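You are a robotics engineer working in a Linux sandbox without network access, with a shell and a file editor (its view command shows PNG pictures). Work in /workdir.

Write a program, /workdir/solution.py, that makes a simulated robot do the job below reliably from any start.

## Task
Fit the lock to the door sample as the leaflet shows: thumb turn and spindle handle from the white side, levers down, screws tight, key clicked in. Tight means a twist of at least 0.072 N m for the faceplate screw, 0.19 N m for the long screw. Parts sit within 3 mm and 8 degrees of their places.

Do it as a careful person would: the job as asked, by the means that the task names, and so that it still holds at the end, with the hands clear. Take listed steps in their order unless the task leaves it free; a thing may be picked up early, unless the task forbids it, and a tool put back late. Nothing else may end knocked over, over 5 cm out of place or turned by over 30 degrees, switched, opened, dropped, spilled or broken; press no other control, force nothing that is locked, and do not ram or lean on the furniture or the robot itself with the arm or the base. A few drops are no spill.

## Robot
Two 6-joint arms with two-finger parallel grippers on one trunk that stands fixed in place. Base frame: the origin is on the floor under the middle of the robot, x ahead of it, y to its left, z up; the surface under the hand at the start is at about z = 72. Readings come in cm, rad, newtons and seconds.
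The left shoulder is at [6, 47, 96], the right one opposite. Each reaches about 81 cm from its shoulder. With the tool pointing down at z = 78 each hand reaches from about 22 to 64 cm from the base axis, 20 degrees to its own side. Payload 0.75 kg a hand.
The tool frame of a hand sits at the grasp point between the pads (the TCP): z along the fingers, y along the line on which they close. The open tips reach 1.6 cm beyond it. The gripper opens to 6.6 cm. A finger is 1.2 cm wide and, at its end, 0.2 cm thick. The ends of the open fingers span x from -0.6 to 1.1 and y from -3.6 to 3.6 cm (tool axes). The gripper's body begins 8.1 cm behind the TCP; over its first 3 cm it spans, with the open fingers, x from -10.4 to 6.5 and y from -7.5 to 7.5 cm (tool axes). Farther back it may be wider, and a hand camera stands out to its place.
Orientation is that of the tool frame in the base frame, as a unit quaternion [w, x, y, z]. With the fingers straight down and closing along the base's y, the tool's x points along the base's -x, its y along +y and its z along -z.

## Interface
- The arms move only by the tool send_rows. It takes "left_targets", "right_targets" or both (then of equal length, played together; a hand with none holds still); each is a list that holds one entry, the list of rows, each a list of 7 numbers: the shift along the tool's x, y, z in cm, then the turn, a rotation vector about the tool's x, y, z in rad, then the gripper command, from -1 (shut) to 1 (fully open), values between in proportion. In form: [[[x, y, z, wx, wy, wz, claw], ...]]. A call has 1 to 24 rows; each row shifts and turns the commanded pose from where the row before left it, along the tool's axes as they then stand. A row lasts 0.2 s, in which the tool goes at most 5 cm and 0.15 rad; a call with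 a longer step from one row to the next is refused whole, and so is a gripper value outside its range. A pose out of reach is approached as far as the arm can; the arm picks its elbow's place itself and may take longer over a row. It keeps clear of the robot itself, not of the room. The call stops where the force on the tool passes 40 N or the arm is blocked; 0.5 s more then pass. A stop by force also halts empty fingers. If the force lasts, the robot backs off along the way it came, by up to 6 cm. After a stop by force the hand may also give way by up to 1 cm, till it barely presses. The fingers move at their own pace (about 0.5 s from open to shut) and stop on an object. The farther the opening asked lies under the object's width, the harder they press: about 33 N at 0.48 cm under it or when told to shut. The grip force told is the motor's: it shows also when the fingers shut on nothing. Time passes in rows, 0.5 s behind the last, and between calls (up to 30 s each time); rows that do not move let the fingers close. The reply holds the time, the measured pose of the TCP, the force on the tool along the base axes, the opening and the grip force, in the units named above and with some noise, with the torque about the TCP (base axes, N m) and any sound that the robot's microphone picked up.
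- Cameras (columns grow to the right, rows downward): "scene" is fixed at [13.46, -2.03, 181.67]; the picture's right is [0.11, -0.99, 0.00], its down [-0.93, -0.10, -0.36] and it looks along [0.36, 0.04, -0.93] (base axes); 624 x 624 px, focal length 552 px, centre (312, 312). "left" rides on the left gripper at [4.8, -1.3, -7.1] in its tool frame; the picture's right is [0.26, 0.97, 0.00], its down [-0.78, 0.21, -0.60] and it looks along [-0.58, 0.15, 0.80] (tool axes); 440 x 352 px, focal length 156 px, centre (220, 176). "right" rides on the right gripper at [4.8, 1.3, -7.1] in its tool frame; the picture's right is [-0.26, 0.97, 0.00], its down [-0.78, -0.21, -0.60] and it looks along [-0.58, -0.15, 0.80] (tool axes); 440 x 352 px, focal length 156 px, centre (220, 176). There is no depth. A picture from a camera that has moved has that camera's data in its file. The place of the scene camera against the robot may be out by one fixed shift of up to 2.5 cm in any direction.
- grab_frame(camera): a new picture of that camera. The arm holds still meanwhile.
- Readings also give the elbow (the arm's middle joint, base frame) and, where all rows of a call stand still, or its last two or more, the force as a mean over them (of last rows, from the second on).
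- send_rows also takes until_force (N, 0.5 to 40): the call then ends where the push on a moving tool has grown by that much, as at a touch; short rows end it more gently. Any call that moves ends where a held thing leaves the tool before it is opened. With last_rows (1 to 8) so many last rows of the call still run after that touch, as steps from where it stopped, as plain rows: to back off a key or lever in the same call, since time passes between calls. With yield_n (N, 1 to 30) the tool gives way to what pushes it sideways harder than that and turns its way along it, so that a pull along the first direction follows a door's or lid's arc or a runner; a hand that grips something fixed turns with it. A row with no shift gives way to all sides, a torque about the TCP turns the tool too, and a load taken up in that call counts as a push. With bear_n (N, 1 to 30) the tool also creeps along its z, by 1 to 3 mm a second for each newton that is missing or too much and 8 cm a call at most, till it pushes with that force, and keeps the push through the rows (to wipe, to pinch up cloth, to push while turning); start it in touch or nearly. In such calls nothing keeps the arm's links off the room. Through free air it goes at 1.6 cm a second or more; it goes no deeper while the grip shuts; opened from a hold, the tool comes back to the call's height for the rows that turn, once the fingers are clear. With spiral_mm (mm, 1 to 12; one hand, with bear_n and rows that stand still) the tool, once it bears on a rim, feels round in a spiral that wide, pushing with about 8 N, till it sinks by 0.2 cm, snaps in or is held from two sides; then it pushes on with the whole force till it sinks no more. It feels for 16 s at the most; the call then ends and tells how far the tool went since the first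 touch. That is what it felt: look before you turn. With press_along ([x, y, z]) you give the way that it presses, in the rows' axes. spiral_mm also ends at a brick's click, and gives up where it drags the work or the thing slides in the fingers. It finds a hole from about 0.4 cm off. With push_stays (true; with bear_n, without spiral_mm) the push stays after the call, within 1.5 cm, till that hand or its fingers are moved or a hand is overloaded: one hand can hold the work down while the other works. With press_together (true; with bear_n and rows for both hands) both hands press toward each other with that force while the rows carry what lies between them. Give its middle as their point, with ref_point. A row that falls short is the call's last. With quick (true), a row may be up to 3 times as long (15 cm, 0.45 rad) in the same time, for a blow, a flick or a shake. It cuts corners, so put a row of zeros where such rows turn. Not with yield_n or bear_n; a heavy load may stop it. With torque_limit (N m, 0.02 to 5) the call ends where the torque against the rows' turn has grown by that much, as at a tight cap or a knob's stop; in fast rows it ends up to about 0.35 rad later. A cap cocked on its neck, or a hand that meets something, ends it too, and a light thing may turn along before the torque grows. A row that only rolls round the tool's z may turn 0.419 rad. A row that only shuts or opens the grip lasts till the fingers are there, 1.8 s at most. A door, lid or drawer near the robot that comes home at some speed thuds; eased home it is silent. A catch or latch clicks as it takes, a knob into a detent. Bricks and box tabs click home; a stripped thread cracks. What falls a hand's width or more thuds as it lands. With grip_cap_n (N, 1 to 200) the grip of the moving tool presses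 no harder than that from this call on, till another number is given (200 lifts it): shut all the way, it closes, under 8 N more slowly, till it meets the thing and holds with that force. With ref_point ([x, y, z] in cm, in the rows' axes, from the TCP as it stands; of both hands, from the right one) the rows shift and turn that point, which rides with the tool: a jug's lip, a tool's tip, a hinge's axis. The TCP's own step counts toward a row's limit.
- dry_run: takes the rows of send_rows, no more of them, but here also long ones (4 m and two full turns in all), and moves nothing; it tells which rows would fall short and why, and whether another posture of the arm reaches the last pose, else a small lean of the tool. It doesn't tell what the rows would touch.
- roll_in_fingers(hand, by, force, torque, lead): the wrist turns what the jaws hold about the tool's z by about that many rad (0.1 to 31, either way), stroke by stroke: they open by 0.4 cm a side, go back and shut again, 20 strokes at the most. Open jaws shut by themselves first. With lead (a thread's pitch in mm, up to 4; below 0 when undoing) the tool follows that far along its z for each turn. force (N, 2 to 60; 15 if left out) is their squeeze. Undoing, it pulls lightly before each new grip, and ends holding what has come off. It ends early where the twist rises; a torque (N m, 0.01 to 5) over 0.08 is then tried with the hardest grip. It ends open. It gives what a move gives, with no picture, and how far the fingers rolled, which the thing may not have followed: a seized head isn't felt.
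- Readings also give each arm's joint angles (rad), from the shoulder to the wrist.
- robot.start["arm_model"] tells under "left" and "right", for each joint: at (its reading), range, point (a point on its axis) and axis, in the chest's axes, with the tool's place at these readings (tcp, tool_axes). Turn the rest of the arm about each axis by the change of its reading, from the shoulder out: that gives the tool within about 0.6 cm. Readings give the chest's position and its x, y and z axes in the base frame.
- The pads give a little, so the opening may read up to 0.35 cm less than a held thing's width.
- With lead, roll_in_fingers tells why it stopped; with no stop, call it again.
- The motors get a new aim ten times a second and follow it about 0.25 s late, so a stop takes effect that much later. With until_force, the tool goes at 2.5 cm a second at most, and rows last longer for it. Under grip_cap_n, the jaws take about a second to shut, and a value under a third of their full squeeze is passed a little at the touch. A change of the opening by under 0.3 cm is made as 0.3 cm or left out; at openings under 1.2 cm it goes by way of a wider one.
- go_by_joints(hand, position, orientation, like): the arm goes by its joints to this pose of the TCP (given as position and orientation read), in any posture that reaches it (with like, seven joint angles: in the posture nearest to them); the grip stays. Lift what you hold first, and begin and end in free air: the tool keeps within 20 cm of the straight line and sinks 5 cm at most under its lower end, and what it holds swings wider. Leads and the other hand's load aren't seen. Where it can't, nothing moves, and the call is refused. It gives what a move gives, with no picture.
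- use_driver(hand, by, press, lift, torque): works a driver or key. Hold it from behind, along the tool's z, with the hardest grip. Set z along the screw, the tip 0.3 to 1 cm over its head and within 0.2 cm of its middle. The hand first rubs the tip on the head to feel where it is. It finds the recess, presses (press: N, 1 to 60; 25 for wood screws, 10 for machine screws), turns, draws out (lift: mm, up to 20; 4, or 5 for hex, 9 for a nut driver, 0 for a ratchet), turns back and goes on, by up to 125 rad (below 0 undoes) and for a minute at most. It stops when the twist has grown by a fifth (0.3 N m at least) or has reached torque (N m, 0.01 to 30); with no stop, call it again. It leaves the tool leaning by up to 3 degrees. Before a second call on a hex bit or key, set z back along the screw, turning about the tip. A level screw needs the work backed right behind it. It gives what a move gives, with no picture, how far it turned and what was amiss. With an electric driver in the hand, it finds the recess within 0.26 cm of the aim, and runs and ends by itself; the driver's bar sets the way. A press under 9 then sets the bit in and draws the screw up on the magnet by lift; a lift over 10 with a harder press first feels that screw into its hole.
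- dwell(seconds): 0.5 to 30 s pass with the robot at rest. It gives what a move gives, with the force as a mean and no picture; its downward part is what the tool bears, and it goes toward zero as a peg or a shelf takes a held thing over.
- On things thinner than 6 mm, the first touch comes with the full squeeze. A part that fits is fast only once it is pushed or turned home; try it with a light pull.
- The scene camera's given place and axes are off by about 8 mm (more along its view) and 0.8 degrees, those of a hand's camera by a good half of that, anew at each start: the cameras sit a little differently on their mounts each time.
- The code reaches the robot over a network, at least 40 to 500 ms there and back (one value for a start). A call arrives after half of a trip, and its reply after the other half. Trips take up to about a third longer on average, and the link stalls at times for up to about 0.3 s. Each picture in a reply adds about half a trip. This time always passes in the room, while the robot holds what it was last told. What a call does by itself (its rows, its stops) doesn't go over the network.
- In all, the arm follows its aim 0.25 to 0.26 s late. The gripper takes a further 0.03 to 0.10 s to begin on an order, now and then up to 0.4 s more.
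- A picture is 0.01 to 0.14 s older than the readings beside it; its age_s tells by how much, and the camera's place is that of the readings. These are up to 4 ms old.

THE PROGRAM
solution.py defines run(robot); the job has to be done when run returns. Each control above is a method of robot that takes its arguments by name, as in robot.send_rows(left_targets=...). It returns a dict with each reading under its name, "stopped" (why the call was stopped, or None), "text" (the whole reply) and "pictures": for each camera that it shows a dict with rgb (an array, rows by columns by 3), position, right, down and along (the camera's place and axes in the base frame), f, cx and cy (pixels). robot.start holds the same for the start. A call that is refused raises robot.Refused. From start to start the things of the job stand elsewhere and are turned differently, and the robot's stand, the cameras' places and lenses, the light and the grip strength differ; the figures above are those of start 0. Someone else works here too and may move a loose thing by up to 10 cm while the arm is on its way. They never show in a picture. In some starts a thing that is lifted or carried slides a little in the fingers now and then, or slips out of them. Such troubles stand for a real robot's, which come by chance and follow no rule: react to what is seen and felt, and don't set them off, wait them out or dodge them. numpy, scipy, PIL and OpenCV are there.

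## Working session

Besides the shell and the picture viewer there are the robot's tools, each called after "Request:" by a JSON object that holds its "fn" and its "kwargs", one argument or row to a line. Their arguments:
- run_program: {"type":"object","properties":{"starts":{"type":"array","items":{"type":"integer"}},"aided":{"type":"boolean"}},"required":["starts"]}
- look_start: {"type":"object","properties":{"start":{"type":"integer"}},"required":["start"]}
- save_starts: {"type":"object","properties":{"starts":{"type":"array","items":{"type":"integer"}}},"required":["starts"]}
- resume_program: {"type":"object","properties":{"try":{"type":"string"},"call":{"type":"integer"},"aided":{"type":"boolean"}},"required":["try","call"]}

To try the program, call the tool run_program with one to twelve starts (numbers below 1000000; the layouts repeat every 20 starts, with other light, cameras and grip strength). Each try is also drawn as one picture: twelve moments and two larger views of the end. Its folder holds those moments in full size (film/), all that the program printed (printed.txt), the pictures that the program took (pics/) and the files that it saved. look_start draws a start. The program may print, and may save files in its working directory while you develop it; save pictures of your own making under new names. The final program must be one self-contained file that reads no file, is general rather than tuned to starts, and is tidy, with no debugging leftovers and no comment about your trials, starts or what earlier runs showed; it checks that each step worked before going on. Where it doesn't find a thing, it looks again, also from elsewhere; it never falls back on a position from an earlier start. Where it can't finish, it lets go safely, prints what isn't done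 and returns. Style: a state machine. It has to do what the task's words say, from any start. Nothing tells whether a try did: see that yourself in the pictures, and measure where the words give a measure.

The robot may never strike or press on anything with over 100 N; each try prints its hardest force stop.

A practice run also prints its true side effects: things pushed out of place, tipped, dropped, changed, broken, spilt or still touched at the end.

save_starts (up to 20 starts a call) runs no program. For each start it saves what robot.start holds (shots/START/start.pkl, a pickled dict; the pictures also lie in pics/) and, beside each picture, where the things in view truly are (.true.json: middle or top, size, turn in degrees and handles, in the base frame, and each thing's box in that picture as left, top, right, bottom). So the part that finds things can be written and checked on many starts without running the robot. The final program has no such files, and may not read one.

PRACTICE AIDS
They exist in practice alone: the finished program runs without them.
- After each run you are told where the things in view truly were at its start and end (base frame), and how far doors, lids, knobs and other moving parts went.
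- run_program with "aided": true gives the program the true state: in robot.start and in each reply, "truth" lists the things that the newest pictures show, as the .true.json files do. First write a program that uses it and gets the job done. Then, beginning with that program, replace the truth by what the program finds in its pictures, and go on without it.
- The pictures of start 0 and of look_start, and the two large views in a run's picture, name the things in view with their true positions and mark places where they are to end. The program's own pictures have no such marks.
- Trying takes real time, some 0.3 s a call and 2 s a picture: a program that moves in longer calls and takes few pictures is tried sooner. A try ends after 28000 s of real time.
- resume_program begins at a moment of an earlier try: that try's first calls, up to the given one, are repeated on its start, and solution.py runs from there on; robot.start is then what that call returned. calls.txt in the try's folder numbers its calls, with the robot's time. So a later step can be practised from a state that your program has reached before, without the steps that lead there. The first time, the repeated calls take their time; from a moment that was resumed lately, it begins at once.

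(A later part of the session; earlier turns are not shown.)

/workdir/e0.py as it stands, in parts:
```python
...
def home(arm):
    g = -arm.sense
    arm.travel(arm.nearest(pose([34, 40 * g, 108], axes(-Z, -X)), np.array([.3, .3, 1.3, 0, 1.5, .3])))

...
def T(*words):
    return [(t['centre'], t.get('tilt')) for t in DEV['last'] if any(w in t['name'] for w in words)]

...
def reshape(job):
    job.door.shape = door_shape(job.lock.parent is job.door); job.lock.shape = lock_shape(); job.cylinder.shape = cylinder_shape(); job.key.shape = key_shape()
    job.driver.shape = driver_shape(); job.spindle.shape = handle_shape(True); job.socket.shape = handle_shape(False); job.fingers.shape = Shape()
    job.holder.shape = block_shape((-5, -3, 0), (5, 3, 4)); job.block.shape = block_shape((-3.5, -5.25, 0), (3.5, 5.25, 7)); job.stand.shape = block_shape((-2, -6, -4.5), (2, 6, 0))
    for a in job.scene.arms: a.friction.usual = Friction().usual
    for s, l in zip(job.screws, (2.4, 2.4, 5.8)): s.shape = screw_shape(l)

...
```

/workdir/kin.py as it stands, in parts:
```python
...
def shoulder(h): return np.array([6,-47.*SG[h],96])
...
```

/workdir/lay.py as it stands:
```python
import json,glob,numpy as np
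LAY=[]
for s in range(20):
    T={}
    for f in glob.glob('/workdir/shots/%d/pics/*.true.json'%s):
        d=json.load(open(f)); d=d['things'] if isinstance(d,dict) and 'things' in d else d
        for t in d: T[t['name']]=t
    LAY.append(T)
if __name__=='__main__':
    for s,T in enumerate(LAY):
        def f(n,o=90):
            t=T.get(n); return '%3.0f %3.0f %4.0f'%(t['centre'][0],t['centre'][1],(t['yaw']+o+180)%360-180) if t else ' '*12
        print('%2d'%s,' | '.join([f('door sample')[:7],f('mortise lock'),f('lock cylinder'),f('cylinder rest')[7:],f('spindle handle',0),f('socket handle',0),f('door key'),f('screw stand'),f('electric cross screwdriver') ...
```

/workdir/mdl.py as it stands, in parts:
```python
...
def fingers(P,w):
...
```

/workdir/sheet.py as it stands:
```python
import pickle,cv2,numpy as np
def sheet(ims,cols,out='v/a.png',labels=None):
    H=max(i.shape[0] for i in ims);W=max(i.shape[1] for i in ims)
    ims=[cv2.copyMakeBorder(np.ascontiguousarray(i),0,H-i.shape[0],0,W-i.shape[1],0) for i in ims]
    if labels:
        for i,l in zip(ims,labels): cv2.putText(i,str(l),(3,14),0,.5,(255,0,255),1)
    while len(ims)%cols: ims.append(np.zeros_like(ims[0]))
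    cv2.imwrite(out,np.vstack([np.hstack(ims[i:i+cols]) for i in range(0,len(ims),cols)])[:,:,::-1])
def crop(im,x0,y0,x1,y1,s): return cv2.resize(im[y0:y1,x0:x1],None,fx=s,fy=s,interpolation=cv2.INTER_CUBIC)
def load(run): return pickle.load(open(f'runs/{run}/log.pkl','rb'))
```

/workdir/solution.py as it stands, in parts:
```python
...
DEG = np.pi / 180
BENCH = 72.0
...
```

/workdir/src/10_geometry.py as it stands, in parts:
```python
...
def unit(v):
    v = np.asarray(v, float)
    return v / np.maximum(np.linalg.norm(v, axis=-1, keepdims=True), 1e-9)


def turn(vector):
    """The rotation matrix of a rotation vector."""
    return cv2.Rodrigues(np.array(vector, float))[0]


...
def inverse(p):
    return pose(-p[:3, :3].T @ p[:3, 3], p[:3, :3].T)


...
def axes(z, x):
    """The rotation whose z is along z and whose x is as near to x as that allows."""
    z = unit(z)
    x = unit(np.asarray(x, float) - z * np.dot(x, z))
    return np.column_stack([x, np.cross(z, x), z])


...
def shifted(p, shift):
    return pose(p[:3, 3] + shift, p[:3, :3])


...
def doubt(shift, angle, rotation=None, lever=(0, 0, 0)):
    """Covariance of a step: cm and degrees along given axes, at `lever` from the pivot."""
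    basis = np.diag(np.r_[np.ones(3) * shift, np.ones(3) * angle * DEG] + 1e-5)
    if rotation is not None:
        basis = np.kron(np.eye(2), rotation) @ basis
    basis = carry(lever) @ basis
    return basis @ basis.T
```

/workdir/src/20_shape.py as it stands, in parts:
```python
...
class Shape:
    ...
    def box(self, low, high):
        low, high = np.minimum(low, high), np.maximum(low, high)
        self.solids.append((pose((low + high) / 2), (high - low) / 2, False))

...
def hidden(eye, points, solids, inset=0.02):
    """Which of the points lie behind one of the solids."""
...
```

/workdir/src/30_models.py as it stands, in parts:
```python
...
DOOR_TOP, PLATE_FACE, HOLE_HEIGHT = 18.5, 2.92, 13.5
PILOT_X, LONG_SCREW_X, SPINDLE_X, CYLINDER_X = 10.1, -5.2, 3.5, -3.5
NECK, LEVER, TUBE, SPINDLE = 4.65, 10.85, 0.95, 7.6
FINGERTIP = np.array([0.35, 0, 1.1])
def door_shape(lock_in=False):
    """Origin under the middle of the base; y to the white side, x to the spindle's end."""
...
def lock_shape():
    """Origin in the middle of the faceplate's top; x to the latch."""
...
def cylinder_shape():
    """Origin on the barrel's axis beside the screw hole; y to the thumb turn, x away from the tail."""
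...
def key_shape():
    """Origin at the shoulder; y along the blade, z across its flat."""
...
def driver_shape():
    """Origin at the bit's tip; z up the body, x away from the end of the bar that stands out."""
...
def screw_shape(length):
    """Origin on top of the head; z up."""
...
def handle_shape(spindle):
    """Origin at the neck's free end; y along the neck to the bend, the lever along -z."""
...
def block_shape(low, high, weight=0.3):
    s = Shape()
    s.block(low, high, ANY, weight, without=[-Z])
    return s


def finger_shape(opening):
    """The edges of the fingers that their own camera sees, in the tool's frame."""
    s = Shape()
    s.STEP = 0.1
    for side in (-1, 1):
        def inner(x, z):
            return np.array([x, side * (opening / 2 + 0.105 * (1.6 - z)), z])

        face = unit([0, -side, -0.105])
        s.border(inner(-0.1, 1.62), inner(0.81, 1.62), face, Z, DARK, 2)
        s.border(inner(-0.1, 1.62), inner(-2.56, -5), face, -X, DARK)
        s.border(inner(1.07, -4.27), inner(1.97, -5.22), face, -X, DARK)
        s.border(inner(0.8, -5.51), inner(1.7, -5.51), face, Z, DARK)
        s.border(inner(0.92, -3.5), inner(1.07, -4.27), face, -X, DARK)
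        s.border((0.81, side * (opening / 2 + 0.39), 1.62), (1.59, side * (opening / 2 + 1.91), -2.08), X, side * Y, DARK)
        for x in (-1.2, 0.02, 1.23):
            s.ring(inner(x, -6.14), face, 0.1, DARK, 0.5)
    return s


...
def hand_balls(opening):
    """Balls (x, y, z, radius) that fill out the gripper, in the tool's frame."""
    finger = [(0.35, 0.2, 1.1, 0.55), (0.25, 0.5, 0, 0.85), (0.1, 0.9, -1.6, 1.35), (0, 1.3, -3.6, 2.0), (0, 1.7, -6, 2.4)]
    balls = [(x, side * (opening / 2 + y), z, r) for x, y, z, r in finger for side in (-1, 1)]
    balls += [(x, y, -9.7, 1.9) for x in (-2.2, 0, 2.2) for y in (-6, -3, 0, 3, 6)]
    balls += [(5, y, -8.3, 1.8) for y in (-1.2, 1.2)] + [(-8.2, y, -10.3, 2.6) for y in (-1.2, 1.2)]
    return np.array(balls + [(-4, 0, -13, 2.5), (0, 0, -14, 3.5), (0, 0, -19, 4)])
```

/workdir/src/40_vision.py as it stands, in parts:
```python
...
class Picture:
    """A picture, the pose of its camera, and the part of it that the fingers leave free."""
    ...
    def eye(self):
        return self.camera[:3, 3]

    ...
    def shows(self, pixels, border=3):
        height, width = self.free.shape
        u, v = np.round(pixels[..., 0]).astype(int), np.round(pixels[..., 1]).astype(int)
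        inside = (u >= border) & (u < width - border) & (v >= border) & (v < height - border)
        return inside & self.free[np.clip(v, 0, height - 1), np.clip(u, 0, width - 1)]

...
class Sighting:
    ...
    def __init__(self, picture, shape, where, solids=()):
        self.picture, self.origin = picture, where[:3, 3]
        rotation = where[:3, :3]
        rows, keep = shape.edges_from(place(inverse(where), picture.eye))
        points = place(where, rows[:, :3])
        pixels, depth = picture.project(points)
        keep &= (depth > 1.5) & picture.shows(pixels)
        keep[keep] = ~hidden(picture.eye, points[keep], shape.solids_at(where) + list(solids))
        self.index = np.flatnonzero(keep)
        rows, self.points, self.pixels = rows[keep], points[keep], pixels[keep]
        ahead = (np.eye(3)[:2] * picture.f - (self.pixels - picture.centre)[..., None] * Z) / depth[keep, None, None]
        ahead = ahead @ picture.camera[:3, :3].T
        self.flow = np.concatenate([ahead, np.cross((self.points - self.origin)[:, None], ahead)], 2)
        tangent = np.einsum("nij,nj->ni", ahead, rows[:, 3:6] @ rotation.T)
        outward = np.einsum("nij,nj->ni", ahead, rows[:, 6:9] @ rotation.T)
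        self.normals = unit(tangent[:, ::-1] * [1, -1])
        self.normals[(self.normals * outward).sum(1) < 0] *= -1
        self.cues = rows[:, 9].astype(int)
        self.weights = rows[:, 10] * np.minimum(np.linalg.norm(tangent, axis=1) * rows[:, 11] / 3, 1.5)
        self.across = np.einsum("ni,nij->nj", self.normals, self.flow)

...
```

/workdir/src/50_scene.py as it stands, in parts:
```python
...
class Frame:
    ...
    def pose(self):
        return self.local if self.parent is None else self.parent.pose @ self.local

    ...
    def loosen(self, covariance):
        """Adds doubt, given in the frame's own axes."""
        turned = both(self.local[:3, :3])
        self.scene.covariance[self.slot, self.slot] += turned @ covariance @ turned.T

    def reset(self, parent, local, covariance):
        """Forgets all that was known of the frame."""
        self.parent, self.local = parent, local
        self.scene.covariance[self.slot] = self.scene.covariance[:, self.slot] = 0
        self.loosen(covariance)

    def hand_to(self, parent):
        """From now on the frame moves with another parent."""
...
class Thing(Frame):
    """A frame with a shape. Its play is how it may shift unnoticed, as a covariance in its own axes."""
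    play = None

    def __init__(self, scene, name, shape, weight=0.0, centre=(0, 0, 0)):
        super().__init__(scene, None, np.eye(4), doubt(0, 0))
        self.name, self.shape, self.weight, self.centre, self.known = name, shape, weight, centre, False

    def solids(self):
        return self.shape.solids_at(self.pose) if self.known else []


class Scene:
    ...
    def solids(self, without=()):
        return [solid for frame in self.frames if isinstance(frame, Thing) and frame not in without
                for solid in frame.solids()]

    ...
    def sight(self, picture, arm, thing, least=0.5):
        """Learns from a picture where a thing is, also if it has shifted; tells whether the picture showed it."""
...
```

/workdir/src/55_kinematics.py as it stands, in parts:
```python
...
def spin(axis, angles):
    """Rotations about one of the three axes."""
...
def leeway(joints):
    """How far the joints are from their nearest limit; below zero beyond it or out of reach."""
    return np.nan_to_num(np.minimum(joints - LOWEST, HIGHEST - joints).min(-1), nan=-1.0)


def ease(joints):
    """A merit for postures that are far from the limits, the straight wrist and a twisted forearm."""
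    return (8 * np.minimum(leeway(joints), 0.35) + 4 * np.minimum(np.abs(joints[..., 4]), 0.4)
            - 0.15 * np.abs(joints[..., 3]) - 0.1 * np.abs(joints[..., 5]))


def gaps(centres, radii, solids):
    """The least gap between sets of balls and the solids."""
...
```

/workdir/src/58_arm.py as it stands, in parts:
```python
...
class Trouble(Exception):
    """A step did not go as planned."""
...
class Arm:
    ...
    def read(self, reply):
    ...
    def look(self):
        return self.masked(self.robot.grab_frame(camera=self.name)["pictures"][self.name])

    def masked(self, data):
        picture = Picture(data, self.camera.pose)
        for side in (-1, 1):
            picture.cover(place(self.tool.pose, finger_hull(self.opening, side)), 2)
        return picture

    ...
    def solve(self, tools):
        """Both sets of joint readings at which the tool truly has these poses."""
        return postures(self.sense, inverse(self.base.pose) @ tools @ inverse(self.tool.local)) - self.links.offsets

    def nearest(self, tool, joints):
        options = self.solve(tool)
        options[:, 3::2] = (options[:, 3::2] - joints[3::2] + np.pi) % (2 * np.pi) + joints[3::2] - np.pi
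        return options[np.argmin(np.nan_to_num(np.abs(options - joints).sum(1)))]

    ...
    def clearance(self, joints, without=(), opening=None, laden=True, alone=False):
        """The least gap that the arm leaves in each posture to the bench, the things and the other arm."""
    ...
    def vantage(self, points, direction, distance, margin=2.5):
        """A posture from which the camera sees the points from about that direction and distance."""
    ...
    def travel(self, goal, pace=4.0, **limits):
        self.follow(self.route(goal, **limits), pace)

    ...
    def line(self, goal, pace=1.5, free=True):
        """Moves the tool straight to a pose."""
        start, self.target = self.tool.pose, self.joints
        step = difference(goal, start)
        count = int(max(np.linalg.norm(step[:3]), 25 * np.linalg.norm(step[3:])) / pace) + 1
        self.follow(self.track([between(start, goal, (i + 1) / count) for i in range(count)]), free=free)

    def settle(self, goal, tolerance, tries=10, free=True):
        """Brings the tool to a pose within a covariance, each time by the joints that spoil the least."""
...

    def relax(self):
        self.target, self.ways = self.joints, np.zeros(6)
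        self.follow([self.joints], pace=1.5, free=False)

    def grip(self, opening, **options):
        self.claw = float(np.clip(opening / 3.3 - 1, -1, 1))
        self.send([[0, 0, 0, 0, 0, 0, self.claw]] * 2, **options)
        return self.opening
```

View /workdir/v/a.png

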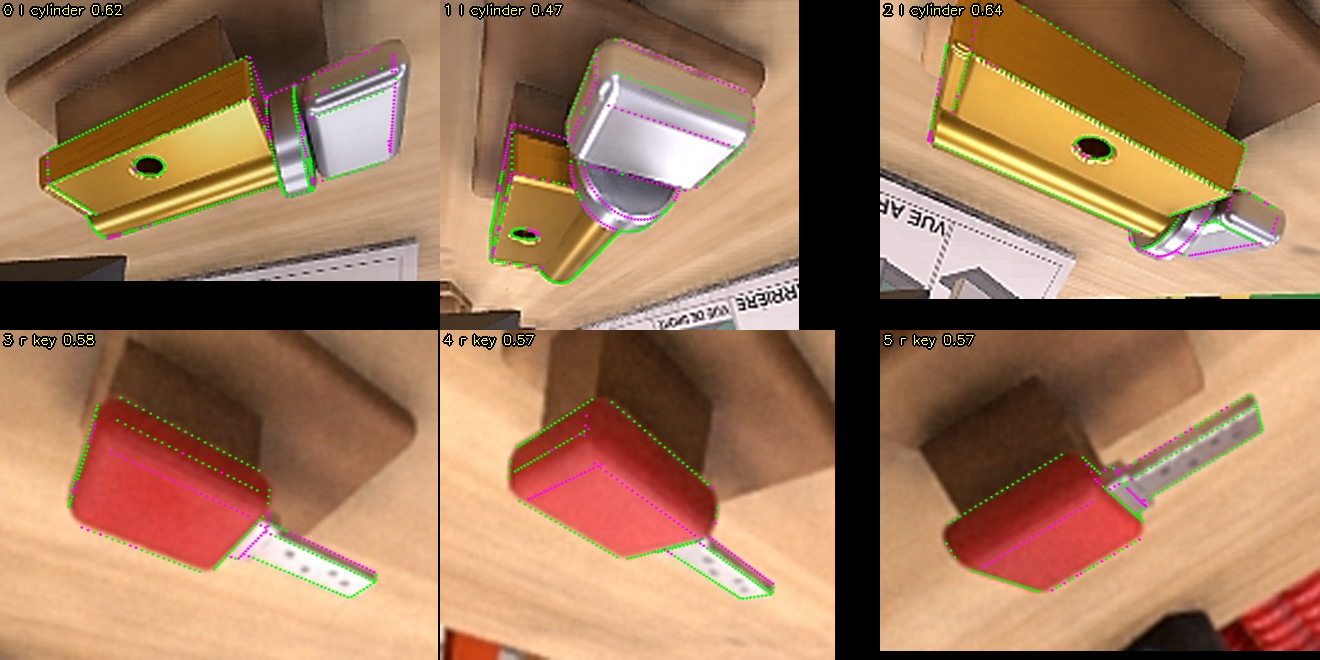

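```bash
cd /workdir && cp -r src old/src_a && python3 - <<'E'
import re
p='src/30_models.py'; s=open(p).read()
s=s.replace('''    finger = [(0.35, 0.2, 1.1, 0.55), (0.25, 0.5, 0, 0.85), (0.1, 0.9, -1.6, 1.35), (0, 1.3, -3.6, 2.0), (0, 1.7, -6, 2.4)]
    balls = [(x, side * (opening / 2 + y), z, r) for x, y, z, r in finger for side in (-1, 1)]
''','''    finger = [((0.15, 0.6), 0.27, 1.35, 0.32), ((-0.1, 0.62), 0.55, 0.45, 0.47), ((-0.35, 0.7), 0.85, -0.7, 0.62),
              ((-0.75, 0.85), 1.2, -2.2, 0.82), ((-1.3, 0, 1.3), 1.4, -4, 0.95), ((-1.7, 1.5), 1.7, -6.2, 1.4)]
    balls = [(x, side * (opening / 2 + y), z, r) for xs, y, z, r in finger for x in xs for side in (-1, 1)]
''')
s=s.replace('''def finger_shape(''','''def rest_shape(plate, pedestal):
    """A plate on the bench with a pedestal 2 cm high; each is given by two corners."""
    s = block_shape((*plate[0], 0), (*plate[1], 0.5))
    s.box((*pedestal[0], 0.5), (*pedestal[1], 2))
    return s


def finger_shape(''')
open(p,'w').write(s)
p='src/50_scene.py'; s=open(p).read()
s=s.replace('''    play = None

    def __init__(self, scene, name, shape, weight=0.0, centre=(0, 0, 0)):
        super().__init__(scene, None, np.eye(4), doubt(0, 0))
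        self.name, self.shape, self.weight, self.centre, self.known = name, shape, weight, centre, False
''','''
    def __init__(self, scene, name, shape):
        super().__init__(scene, None, np.eye(4), doubt(0, 0))
        self.name, self.shape, self.known, self.play = name, shape, False, None

    def outline(self, count=24):
        points = self.shape.balls(self.pose)[:, :3]
        return points[::max(1, len(points) // count)]
''')
open(p,'w').write(s)
E
cat > src/60_grasps.py <<'E'


# ----------------------------------------------------------------------------
# Grasps: which to take, and how to change one by way of the other hand.
# ----------------------------------------------------------------------------

STANDOFF = 3.5


def pinches(point, normal, costs, depth=1.0, is_round=False, step=10):
    """Tool poses all round a point, and their costs. The fingers close along the normal, or across it
    if it is a round bar's axis; `costs` tells for each angle by which they may come askew."""
    skews, angles, sides = (v.ravel() for v in np.meshgrid(list(costs), np.arange(0, 360, step), (1, -1)))
    frame = axes(normal, X if abs(normal[0]) < 0.9 else Y)
    z = (frame @ spin(2, angles * DEG) @ spin(1, -skews * DEG))[..., 0]
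    y = sides[:, None] * unit(np.cross(normal, z) if is_round else normal - z * (z @ normal)[:, None])
    poses = np.tile(np.eye(4), (len(z), 1, 1))
    poses[:, :3, :3] = np.stack([np.cross(y, z), y, z], 2)
    poses[:, :3, 3] = point - poses[:, :3, :3] @ [FINGERTIP[0], 0, depth]
    return poses, np.array([costs[skew] for skew in skews])


def askew(most, step, price, base=0.0):
    return {angle: base + price * abs(angle) for angle in range(-most, most + 1, step)}


def hands(tools, opening):
    """Centres and radii of the gripper's balls at each of the tool poses."""
    balls = hand_balls(opening)
    return balls[:, :3] @ np.swapaxes(tools[..., :3, :3], -1, -2) + tools[..., None, :3, 3], balls[:, 3]


class Part(Thing):
    """A thing that the hands can take: so wide between the fingers, so heavy, with these grasps."""

    def __init__(self, scene, name, shape, width, sites, weight=0.0, centre=(0, 0, 0)):
        super().__init__(scene, name, shape)
        self.width, self.opening, self.weight, self.centre = width, min(width + 1.7, 6.6), weight, centre
        grasps, costs = (np.concatenate(column) for column in zip(*sites))
        path = np.stack([grasps @ pose(-back * Z) for back in (0, 1, 2, STANDOFF)])
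        room = gaps(*hands(path, self.opening), shape.solids).min(0)
        self.grasps, self.costs = grasps[room > 0.1], (costs + 2 * np.maximum(0.5 - room, 0))[room > 0.1]

    @property
    def bearer(self):
        return next((arm for arm in self.scene.arms if arm.load is self), None)


def rate(arm, part, grasps, places, least=0.1):
    """For each grasp: how well the arm can follow the part through these places and draw back from
    the last, and the postures for that."""
    tools = np.stack([*(where @ grasps for where in places), places[-1] @ grasps @ pose(-STANDOFF * Z)], 1)
    joints = arm.solve(tools)
    valid = (leeway(joints).min(-1) > 0.02) & (np.nan_to_num(np.abs(np.diff(joints, axis=-2))).max((-1, -2)) < 1.2)
    gap = np.full(valid.shape, -1.0)
    if valid.any():
        gap[valid] = arm.clearance(joints[valid], [part], part.opening, laden=False, alone=True).min(-1)
    merit = np.where(gap > least, ease(joints).min(-1) + 2 * np.minimum(gap, 0.5) + 0.5 * np.minimum(gap, 2), -np.inf)
    return merit.max(0), joints[merit.argmax(0), np.arange(len(grasps))]


def best_of(merits, count):
    order = np.argsort(-merits)[:count]
    return order[np.isfinite(merits[order])]


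def concord(part, these, those):
    """For each pair of grasps, how well two hands can hold the part by them at once."""
    (first, radii), (second, _) = hands(these, part.opening), hands(those, part.opening)
    room = np.array([(cdist(second.reshape(-1, 3), hand) - radii).min(1).reshape(len(those), -1) for hand in first])
    room = (room - radii).min(-1)
    angle = np.arccos(np.clip(these[:, :3, 2] @ those[:, :3, 2].T, -1, 1)) / DEG
    return np.where((room > 0.8) & (angle > 85), np.minimum(room, 2.5) - 0.02 * np.abs(angle - 125), -np.inf)


def meeting(part, giver, held, taker, grasp):
    """Postures in which one hand shows the part and the other stands before it; and their merit."""
    rng, count = np.random.default_rng(0), 5000
    places = np.tile(np.eye(4), (count, 1, 1))
    places[:, :3, :3] = Rotation.from_quat(rng.normal(size=(count, 4))).as_matrix()
    middles = rng.uniform((37, -12, 94), (48, 12, 110), (count, 3))
    places[:, :3, 3] = middles - places[:, :3, :3] @ (held[:3, 3] + grasp[:3, 3]) / 2
    shown = giver.solve(places @ held)
    taken = taker.solve(np.stack([places @ grasp, places @ grasp @ pose(-STANDOFF * Z)], 1))
    merits = [np.where(leeway(joints).min(-1) > 0.08, ease(joints).min(-1)
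                       - 0.002 * np.abs((joints[:, :, -1] - arm.joints) * arm.LEVERS).sum(-1), -np.inf)
              for arm, joints in ((giver, shown[:, :, None]), (taker, taken))]
    merit = merits[0].max(0) + merits[1].max(0) - 0.04 * (middles[:, 2] - 94)
    for i in best_of(merit, 40):
        showing, taking = shown[merits[0][:, i].argmax(), i], taken[merits[1][:, i].argmax(), i]
        (first, radii), (second, _) = giver.balls(showing, part.opening, False), taker.balls(taking[0], part.opening, False)
        balls = part.shape.balls(places[i])
        if min(giver.clearance(showing, [part], laden=False, alone=True),
               taker.clearance(taking, [part], laden=False, alone=True).min(),
               gaps(balls[:, :3], balls[:, 3], part.scene.solids([part]))) > 2.5 \
                and (cdist(first, second) - radii - radii[:, None]).min() > 0.7:
            return merit[i], showing, taking[1]
    return -np.inf, None, None


def relay(part, bearer, starts, start_merits, arm, end_merits):
    """The best row of grasps, hand after hand, from one of the starts to a good one of the arm."""
    first, last = best_of(start_merits, 30), best_of(end_merits, 30)
    if not len(first) or not len(last):
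        return None
    starts, ends = starts[first], part.grasps[last]
    if bearer is not arm:
        merit = start_merits[first, None] + concord(part, starts, ends) + end_merits[last]
        rows = [(merit.flat[k], [starts[k // len(ends)], ends[k % len(ends)]]) for k in best_of(merit.ravel(), 8)]
    else:
        before = start_merits[first, None] + concord(part, starts, part.grasps)
        after = end_merits[last, None] + concord(part, ends, part.grasps)
        lever = np.linalg.norm(part.grasps[:, :3, 3] - part.centre, axis=1)
        merit = before.max(0) + after.max(0) - part.costs - 0.1 * lever
        rows = [(merit[k], [starts[before[:, k].argmax()], part.grasps[k], ends[after[:, k].argmax()]])
                for k in best_of(merit, 8)]
    arms = [bearer, bearer.other, bearer]
    merits = np.array([merit + sum(meeting(part, arms[i], row[i], arms[i + 1], row[i + 1])[0] for i in range(len(row) - 1))
                       for merit, row in rows])
    return next((rows[k][1] for k in best_of(merits, 1)), None)


class Course:
    """The straight way by which a part goes home. Seats and way are in the frame of the parent;
    the part's tip comes to the hole when it is `entry` short of its seat."""

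    def __init__(self, part, parent, seats, way, tip, entry, hover=2.5):
        self.part, self.parent, self.seats, self.seat = part, parent, seats, seats[0]
        self.along, self.tip, self.entry, self.hover = way, np.array(tip, float), entry, entry + hover

    @property
    def way(self):
        return self.parent.pose[:3, :3] @ self.along

    @property
    def frame(self):
        return axes(self.way, X)

    def place(self, short, seat=None):
        return self.parent.pose @ pose(-short * self.along) @ (self.seat if seat is None else seat)

    def tool(self, short, aside=(0, 0)):
        return shifted(self.place(short) @ inverse(self.part.local), self.frame[:, :2] @ aside)

    def miss(self):
        """Where the tip is against its seat: across the way in two directions, and along it."""
        return (place(self.part.pose, self.tip) - place(self.place(0), self.tip)) @ self.frame

    @property
    def short(self):
        return -self.miss()[2]

    def rate(self, arm, grasps, least=0.1):
        """For each grasp the merit of the best seat, that seat's number, and the posture before it."""
        rated = [rate(arm, self.part, grasps, [self.place(short, seat) for short in (self.hover, self.entry, 0)], least)
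                 for seat in self.seats]
        merits, joints = (np.array(column) for column in zip(*rated))
        eyes = (grasps @ arm.camera.local)[:, :3]
        picture, beyond = arm.masked(arm.lens), self.tip + 0.8 * self.along @ self.seat[:3, :3]
        local = np.einsum("ni,nij->nj", beyond - eyes[..., 3], eyes[..., :3])
        shown = picture.shows(picture.centre + picture.f * local[:, :2] / np.maximum(local[:, 2:], 0.1), 20)
        shown &= ~hidden(beyond, eyes[..., 3], self.part.shape.solids)
        best = merits.argmax(0)
        return merits.max(0) + 1.5 * shown, best, joints[best, np.arange(len(grasps)), 0]
E
cat > src/70_job.py <<'E'


# ----------------------------------------------------------------------------
# The things on the bench, and the skills that the steps are made of.
# ----------------------------------------------------------------------------

def lying(where, shift, angle):
    """Doubt about a thing that stands on the bench, in its own axes."""
    return doubt([shift, shift, 0.03], [0.1, 0.1, angle], where[:3, :3].T)


def spun(where, count=18):
    return [where @ pose(rotation=turn(Z * 2 * np.pi * i / count)) for i in range(count)]


class Bench:
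    def __init__(self, robot):
        self.robot, self.scene = robot, Scene()
        scene = self.scene
        self.left, self.right = Arm(robot, scene, "left"), Arm(robot, scene, "right")
        self.door = Part(scene, "door sample", door_shape(), 3.94,
                         [pinches((x, 0, DOOR_TOP - 1.6), Y, {0: 0}) for x in (-10, -6, -2)])
        self.lock = Part(scene, "lock", lock_shape(), 3.53,
                         [pinches((-0.385, 0, 1.15), X, askew(16, 8, 0.2), 0.9, step=5)], 4.0, (0, 0, -3))
        self.cylinder = Part(scene, "cylinder", cylinder_shape(), 3.15, [pinches((0, 4.8, 0), X, askew(30, 6, 0.1))])
        self.key = Part(scene, "key", key_shape(), 2.55, [pinches((0, -1.8, 0), X, askew(30, 6, 0.1))])
        tilts = {0: 0.5, -10: 0, -16: 0.5, -22: 1}
        self.driver = Part(scene, "driver", driver_shape(), 4.3,
                           [(poses, costs + 0.2 * height + 5 * np.abs(poses[:, :2, 1]).min(1))
                            for height in (14, 15.5) for poses, costs in [pinches((0, 0, height), Z, tilts, 0.9, True, 9)]],
                           3.0, (0, 0, 15))
        self.screws = [Part(scene, name, screw_shape(length), 0.86,
                            [pinches((0, 0, -0.1), Z, {0: 2, -15: 1, -30: 0, -38: 0.4, -46: 0.8}, 1.25, True, 15)])
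                       for name, length in (("near screw", 2.4), ("far screw", 2.4), ("long screw", 5.8))]
        sites = [pinches((0, NECK, z), Z, askew(30, 15, 0.04, cost), 0.4, True, 15)
                 for z, cost in ((-2.6, 0), (-5.5, 0.8), (-9, 1.6))]
        self.spindle = Part(scene, "spindle handle", handle_shape(True), 2 * TUBE, sites, 1.5, (0, 2.8, -3.5))
        self.socket = Part(scene, "socket handle", handle_shape(False), 2 * TUBE, sites, 1.3, (0, 4, -4))
        self.stand = Thing(scene, "screw stand", block_shape((-2, -6, -4.5), (2, 6, 0)))
        self.block = Thing(scene, "tool block", block_shape((-3.5, -5.25, 0), (3.5, 5.25, 7)))
        self.rests = {
            self.lock: (Thing(scene, "holder", block_shape((-5, -3, 0), (5, 3, 4))), 8.3),
            self.cylinder: (Thing(scene, "rest", rest_shape([(-3.5, -3.7), (2.5, 4.3)], [(-2.5, -2.2), (-0.8, 2.2)])), 2.5),
            self.key: (Thing(scene, "rest", rest_shape([(-2, -2.7), (2, 2.3)], [(-0.8, -2.6), (0.8, -0.5)])), 2.4),
            self.driver: (self.block, 0.6)}
        self.fingers = Thing(scene, "fingers", Shape())
        for arm in scene.arms:
            self.check_camera(arm, robot.start["pictures"][arm.name])

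    # Looking

    def check_camera(self, arm, data):
        """The fingers show how the camera sits on the hand."""
        self.fingers.shape = finger_shape(arm.opening)
        self.fingers.reset(arm.tool, np.eye(4), doubt(0.005, 0.02))
        return self.scene.sight(Picture(data, arm.camera.pose), arm, self.fingers)

    def see(self, arm, *things):
        picture = arm.look()
        return all([self.scene.sight(picture, arm, thing) for thing in things])

    def watch(self, arm, points, direction, distance):
        arm.travel(arm.vantage(np.asarray(points), direction, distance))

    def park(self, arm):
        aside = pose((34, -40 * arm.sense, 108), axes(-Z, -X))
        arm.travel(arm.nearest(aside, np.array([0.3, 0.3, 1.3, 0, 1.5, 0.3])))

    def nearer(self, thing):
        return min(self.scene.arms, key=lambda arm: np.linalg.norm(thing.pose[:3, 3] - arm.shoulder[:3, 3]))

    def note(self, thing, where, shift, angle):
        """Takes a thing to stand at a pose, together with what it rests on or bears."""
        thing.reset(None, where, lying(where, shift, angle))
        thing.known = True
        if thing in self.rests and where[2, 2] > 0.99 and abs(where[2, 3] - BENCH - self.rests[thing][1]) < 0.2:
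            rest, height = self.rests[thing]
            rest.reset(thing, pose(-height * Z), lying(np.eye(4), 0.1, 1))
            rest.known = True
        if thing is self.stand:
            for screw, y, z in zip(self.screws, (4, 0, -4), (1.45, 1.45, 1.75)):
                if not screw.known or screw.parent is thing:
                    screw.reset(thing, pose((0, y, z)), doubt(0.02, [0.5, 0.5, 0]))
                    screw.known = True

    def examine(self, thing):
        """Has a close look at a thing from the side of the nearer arm."""
        things = [self.stand, thing] if thing.parent is self.stand else [thing]
        arm, points = self.nearer(thing), things[0].outline()
        toward = unit((points.mean(0) - arm.shoulder[:3, 3]) * [1, 1, 0])
        self.watch(arm, points, toward - (0.5 if thing is self.driver else 1.3) * Z, 7 + 0.5 * np.ptp(points, axis=0).max())
        if not self.see(arm, *things):
            raise Trouble(f"the {thing.name} is not where it was")

    # Taking and letting go

    def take(self, arm, part, grasp, standoff):
        """Goes to the standoff, looks, closes in and shuts the fingers on a part."""
        arm.grip(part.opening)
        arm.travel(standoff)
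        for back in (1.8, 0.0):
            if not self.see(arm, part):
                raise Trouble(f"the {part.name} is not where it was")
            arm.line(part.pose @ grasp @ pose(-back * Z))
        arm.settle(part.pose @ grasp, doubt(0.12, 1.5), tries=4)
        if not -0.5 < arm.grip(0) - part.width < 0.6:
            arm.grip(part.opening)
            raise Trouble(f"the fingers missed the {part.name}")
        giver = part.bearer
        if giver is not None:
            giver.load = None
        if part in self.rests and self.rests[part][0].parent is part:
            self.rests[part][0].hand_to(None)
        part.hand_to(arm.tool)
        arm.load, hand = part, inverse(part.local)
        lever = -place(hand, FINGERTIP)
        part.loosen(doubt([0.06, 0.12, 0.06], 3, hand[:3, :3], lever))
        part.play = doubt([0.25, 0.05, 0.25], [6, 8, 6], hand[:3, :3], lever)
        if giver is not None:
            giver.grip(part.opening)
            giver.back_off()

    def check_hold(self, arm):
        if arm.opening < arm.load.width - 0.5 or not self.see(arm, arm.load):
            raise Trouble(f"the {arm.load.name} has slipped")

    def let_go(self, arm, parent=None):
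        part = arm.load
        arm.relax()
        part.hand_to(parent)
        part.play, arm.load = None, None
        arm.grip(part.opening)
        arm.back_off()

    def pick(self, part, arm, end_merits, lift):
        """Takes a part up, if it can be with a grasp that suits its end, else with one that leads there."""
        places = [shifted(part.pose, lift * Z), part.pose]
        rated = {hand: rate(hand, part, part.grasps, places) for hand in (arm, arm.other)}
        hand, choice = arm, best_of(rated[arm][0] + end_merits, 1)
        if not len(choice):
            for hand in (arm.other, arm):
                row = relay(part, hand, part.grasps, rated[hand][0] - part.costs, arm, end_merits)
                if row is not None:
                    choice = np.flatnonzero((part.grasps == row[0]).all((1, 2)))
                    break
            else:
                raise Trouble(f"the hands find no way to take the {part.name}")
        self.take(hand, part, part.grasps[choice[0]], rated[hand][1][choice[0], -1])
        hand.line(shifted(hand.tool.pose, lift * Z), free=False)
        self.check_hold(hand)

    def hand_over(self, part, arm, end_merits):
        giver, held = part.bearer, inverse(part.local)
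        row = relay(part, giver, held[None], np.zeros(1), arm, end_merits)
        if row is None:
            raise Trouble(f"the hands find no way to turn the {part.name} round")
        _, showing, standoff = meeting(part, giver, held, giver.other, row[1])
        self.park(giver.other)
        giver.travel(showing, pace=3)
        self.check_hold(giver)
        self.take(giver.other, part, row[1], standoff)
        self.check_hold(giver.other)

    def fetch(self, arm, course, lift, tilt=180):
        """Gets the part into the arm's hand and brings it before its seat."""
        part = course.part
        if part.bearer is None:
            self.examine(part)
        end_merits = course.rate(arm, part.grasps)[0] - part.costs
        if part.bearer is None:
            self.pick(part, arm, end_merits, lift)
        for _ in range(5):
            merit, seat, posture = course.rate(arm, inverse(part.local)[None], least=-0.2)
            if part.bearer is arm and np.isfinite(merit[0]):
                course.seat = course.seats[seat[0]]
                self.park(arm.other)
                arm.travel(posture[0], pace=3, tilt=tilt)
                return self.check_hold(arm)
            self.hand_over(part, arm, end_merits)
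        raise Trouble(f"the {part.name} does not come to lie right in the hand")
E
python3 - <<'E'
p='/workdir/src/58_arm.py'; s=open(p).read()
s=s.replace('''    def relax(self):''','''    def back_off(self, way=3.5):
        self.line(self.tool.pose @ pose(-way * Z))

    def relax(self):''')
open(p,'w').write(s)
E
cat > t_p.py <<'E'
from dev import *
from lay import LAY
for f in ('src/60_grasps.py','src/70_job.py'): exec(compile(open(f).read(),f,'exec'))
class R:
    def __init__(s,n): s.start=pickle.load(open('shots/%d/start.pkl'%n,'rb'))
def tp(T,name):
    t = T[name]; c = np.array(t['centre'], float); R = turn(Z * (t['yaw'] + 90) * DEG)
    if name == 'lock cylinder':
        R = turn(Z * (T['cylinder rest']['yaw'] + 90 if 'cylinder rest' in T else YAW) * DEG); return pose(c + R @ [.5, -1.3, 0], R)
    if name == 'door key': return pose(c + R @ [0, .15, 0], R)
    if name == 'spindle handle': return pose(c, turn(Z * t['yaw'] * DEG) @ turn(-Y * np.pi / 2)) @ pose((0, 1, 4.95))
    if name == 'socket handle': return pose(c, turn(Z * (t['yaw'] + 180) * DEG) @ turn(Y * np.pi / 2)) @ pose((0, -2.8, 4.95))
    c[2] = {'mortise lock': 80.3, 'electric cross screwdriver': 72.6, 'screw stand': 76.5}.get(name, 72)
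    return pose(c, R)
NAMES = {'door': 'door sample', 'lock': 'mortise lock', 'cylinder': 'lock cylinder', 'key': 'door key', 'driver': 'electric cross screwdriver', 'stand': 'screw stand', 'spindle': 'spindle handle', 'socket': 'socket handle'}
YAW=-25
def desc(where,g):
    a=(where@g)[:3,2]; return '%4.0f/%2.0f%s'%(np.degrees(np.arctan2(a[1],a[0])),np.degrees(np.arcsin(-a[2])),'u' if (where@g)[2,0]>0 else 'd')
if __name__=='__main__':
  for n in (map(int,sys.argv[1:]) if sys.argv[1:] else range(20)):
    t0=time.time(); b=Bench(R(n)); T=dict(LAY[n]); T.setdefault('door sample',dict(centre=[57,5,0],yaw=-90))
    for a,nm in NAMES.items():
        if nm in T: b.note(getattr(b,a),tp(T,nm),.3,2)
    d=b.door; far=place(d.pose,(PILOT_X,0,0)); ex=max(np.hypot(*(far-a.shoulder[:3,3])[:2]) for a in b.scene.arms)-74.5
    if ex>1: d.local=shifted(d.local,-X*min(4.2,ex/.78))
    out=['%2d %2.0f %2.0f'%(n,*d.pose[:2,3])]
    C=[(b.left,Course(b.lock,d,[pose((0,0,DOOR_TOP))],-Z,(0,0,-7.4),7.1),6),
       (b.right,Course(b.screws[1],d,spun(pose((PILOT_X,0,DOOR_TOP+1.2))),-Z,(0,0,-2.4),1.2),2.5),
       (b.right,Course(b.driver,d,spun(pose((PILOT_X,0,DOOR_TOP))),-Z,(0,0,0),.9),8),
       (b.left,Course(b.cylinder,d,[pose((CYLINDER_X,0,HOLE_HEIGHT))],-Y,(-.8,-3.1,0),6.02),3),
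       (b.right,Course(b.key,d,[pose((CYLINDER_X,-3.6,HOLE_HEIGHT))],Y,(0,2.6,0),2.1),3),
       (b.left,Course(b.spindle,d,[pose((SPINDLE_X,PLATE_FACE,HOLE_HEIGHT))],-Y,(0,-7.6,0),7.6),5),
       (b.right,Course(b.socket,d,[pose((SPINDLE_X,-PLATE_FACE,HOLE_HEIGHT),turn(Z*np.pi))],Y,(0,0,0),1.76),5)]
    for arm,c,lift in C:
        p=c.part
        if not p.known: out.append('?'*18); continue
        e=c.rate(arm,p.grasps)[0]-p.costs; r=rate(arm,p,p.grasps,[shifted(p.pose,lift*Z),p.pose])[0]; k=best_of(r+e,1)
        if len(k): k=k[0]; out.append('%s %3.1f %3.1f %3.1f'%(desc(p.pose,p.grasps[k]),r[k],e[k]+p.costs[k],p.costs[k]-p.costs.min()))
        else:
            row=relay(p,arm,p.grasps,r-p.costs,arm,e)
            out.append('NONE %d %d'%(np.isfinite(r).sum(),np.isfinite(e).sum()) if row is None else 'relay '+desc(p.pose,row[0])+' z'+'/'.join('%.0f'%place(g,[.35,0,.4])[2] for g in row)+desc(c.place(0),row[2]))
    print('|'.join(out),'%.0fs'%(time.time()-t0))
  print([len(p.grasps) for p in (b.door,b.lock,b.cylinder,b.key,b.driver,b.screws[0],b.spindle,b.socket)])
E
python3 t_p.py 0 2 13 14
```

```text
 0 52  0| -72/30u 6.1 5.3 0.1|  48/30d 5.5 6.3 0.0|  13/10d 6.4 6.0 0.0| -84/78d 4.9 6.8 0.6|  49/55d 2.9 7.4 1.8|NONE 0 2|NONE 0 53 6s
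 2 53  5|-108/45d 6.1 7.0 0.3| -67/30d 5.4 5.1 0.0|  31/10u 5.6 6.4 0.8| -25/72u 3.5 5.1 1.8|  35/69d 3.3 6.4 1.8|NONE 0 8|NONE 0 43 4s
13 53 -5| -77/30u 6.1 4.1 0.1|  61/30d 5.4 6.9 0.0|  28/10u 5.9 7.5 0.8| -64/74d 5.0 5.3 1.2|NONE 0 196|NONE 0 5|NONE 0 48 6s
14 53  5|-115/50u 4.7 5.4 0.3| -48/30d 5.4 5.1 0.0|  54/10u 6.0 6.4 0.0| -98/80d 4.1 7.2 0.0|NONE 0 144|NONE 0 2|NONE 0 40 4s
[75, 150, 640, 776, 640, 240, 601, 667]
```

```bash
cd /workdir && python3 - <<'E'
p='src/70_job.py'; s=open(p).read()
s=s.replace('''        sites = [pinches((0, NECK, z), Z, askew(30, 15, 0.04, cost), 0.4, True, 15)
                 for z, cost in ((-2.6, 0), (-5.5, 0.8), (-9, 1.6))]''','''        sites = [pinches((0, NECK, z), Z, askew(30, 15, 0.04, cost + depth), depth, True, 15)
                 for z, cost in ((-2.6, 0), (-5.5, 0.8), (-8.5, 1.4)) for depth in (0.3, 0.95)]''')
open(p,'w').write(s)
E
python3 t_p.py 0 2; cat > t_x.py <<'E'
from t_p import *
for n in (13,14):
    b=Bench(R(n)); b.note(b.key,tp(LAY[n],'door key'),.3,2); p=b.key; arm=b.right
    G,C=pinches((0,-1.8,0),X,askew(42,6,.1))
    j=arm.solve(np.stack([p.pose@G,shifted(p.pose,3*Z)@G],1)); lw=leeway(j).min(-1).max(0); w=leeway(j).min(-1).argmax(0)
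    for k in np.flatnonzero(lw>0.02):
        if (p.pose@G[k])[2,0]<0 and C[k]<3.7: print(n,desc(p.pose,G[k]),round(C[k]*10),'lw %.2f'%lw[k],['%.2f'%arm.clearance(j[w[k],k,0],[p],o,False,True) for o in (4.25,3.6)],'%.2f'%gaps(*hands(G[k],3.6),p.shape.solids))
E
python3 t_x.py
```

```text
 0 52  0| -72/30u 6.1 5.3 0.1|  48/30d 5.5 6.3 0.0|  13/10d 6.4 6.0 0.0| -84/78d 4.9 6.8 0.6|  49/55d 2.9 7.4 1.8|relay  129/90u z-3/-8/-3 -30/30d|relay -154/90u z-3/-8/-3  45/15d 9s
 2 53  5|-108/45d 6.1 7.0 0.3| -67/30d 5.4 5.1 0.0|  31/10u 5.6 6.4 0.8| -25/72u 3.5 5.1 1.8|  35/69d 3.3 6.4 1.8|relay  122/90u z-3/-8/-3 -75/30d|relay  170/90u z-3/-8/-3  45/15d 7s
[75, 150, 640, 776, 640, 240, 1198, 1334]
13   17/53d 36 lw 0.04 ['-0.13', '0.06'] 0.57
13   29/49d 36 lw 0.06 ['-0.09', '0.09'] 0.52
13   39/44d 36 lw 0.06 ['-0.01', '0.16'] 0.46
13   45/38d 36 lw 0.04 ['0.12', '0.27'] 0.41
14   11/49d 36 lw 0.03 ['-0.09', '0.09'] 0.52
14   23/53d 36 lw 0.03 ['-0.13', '0.06'] 0.57
```

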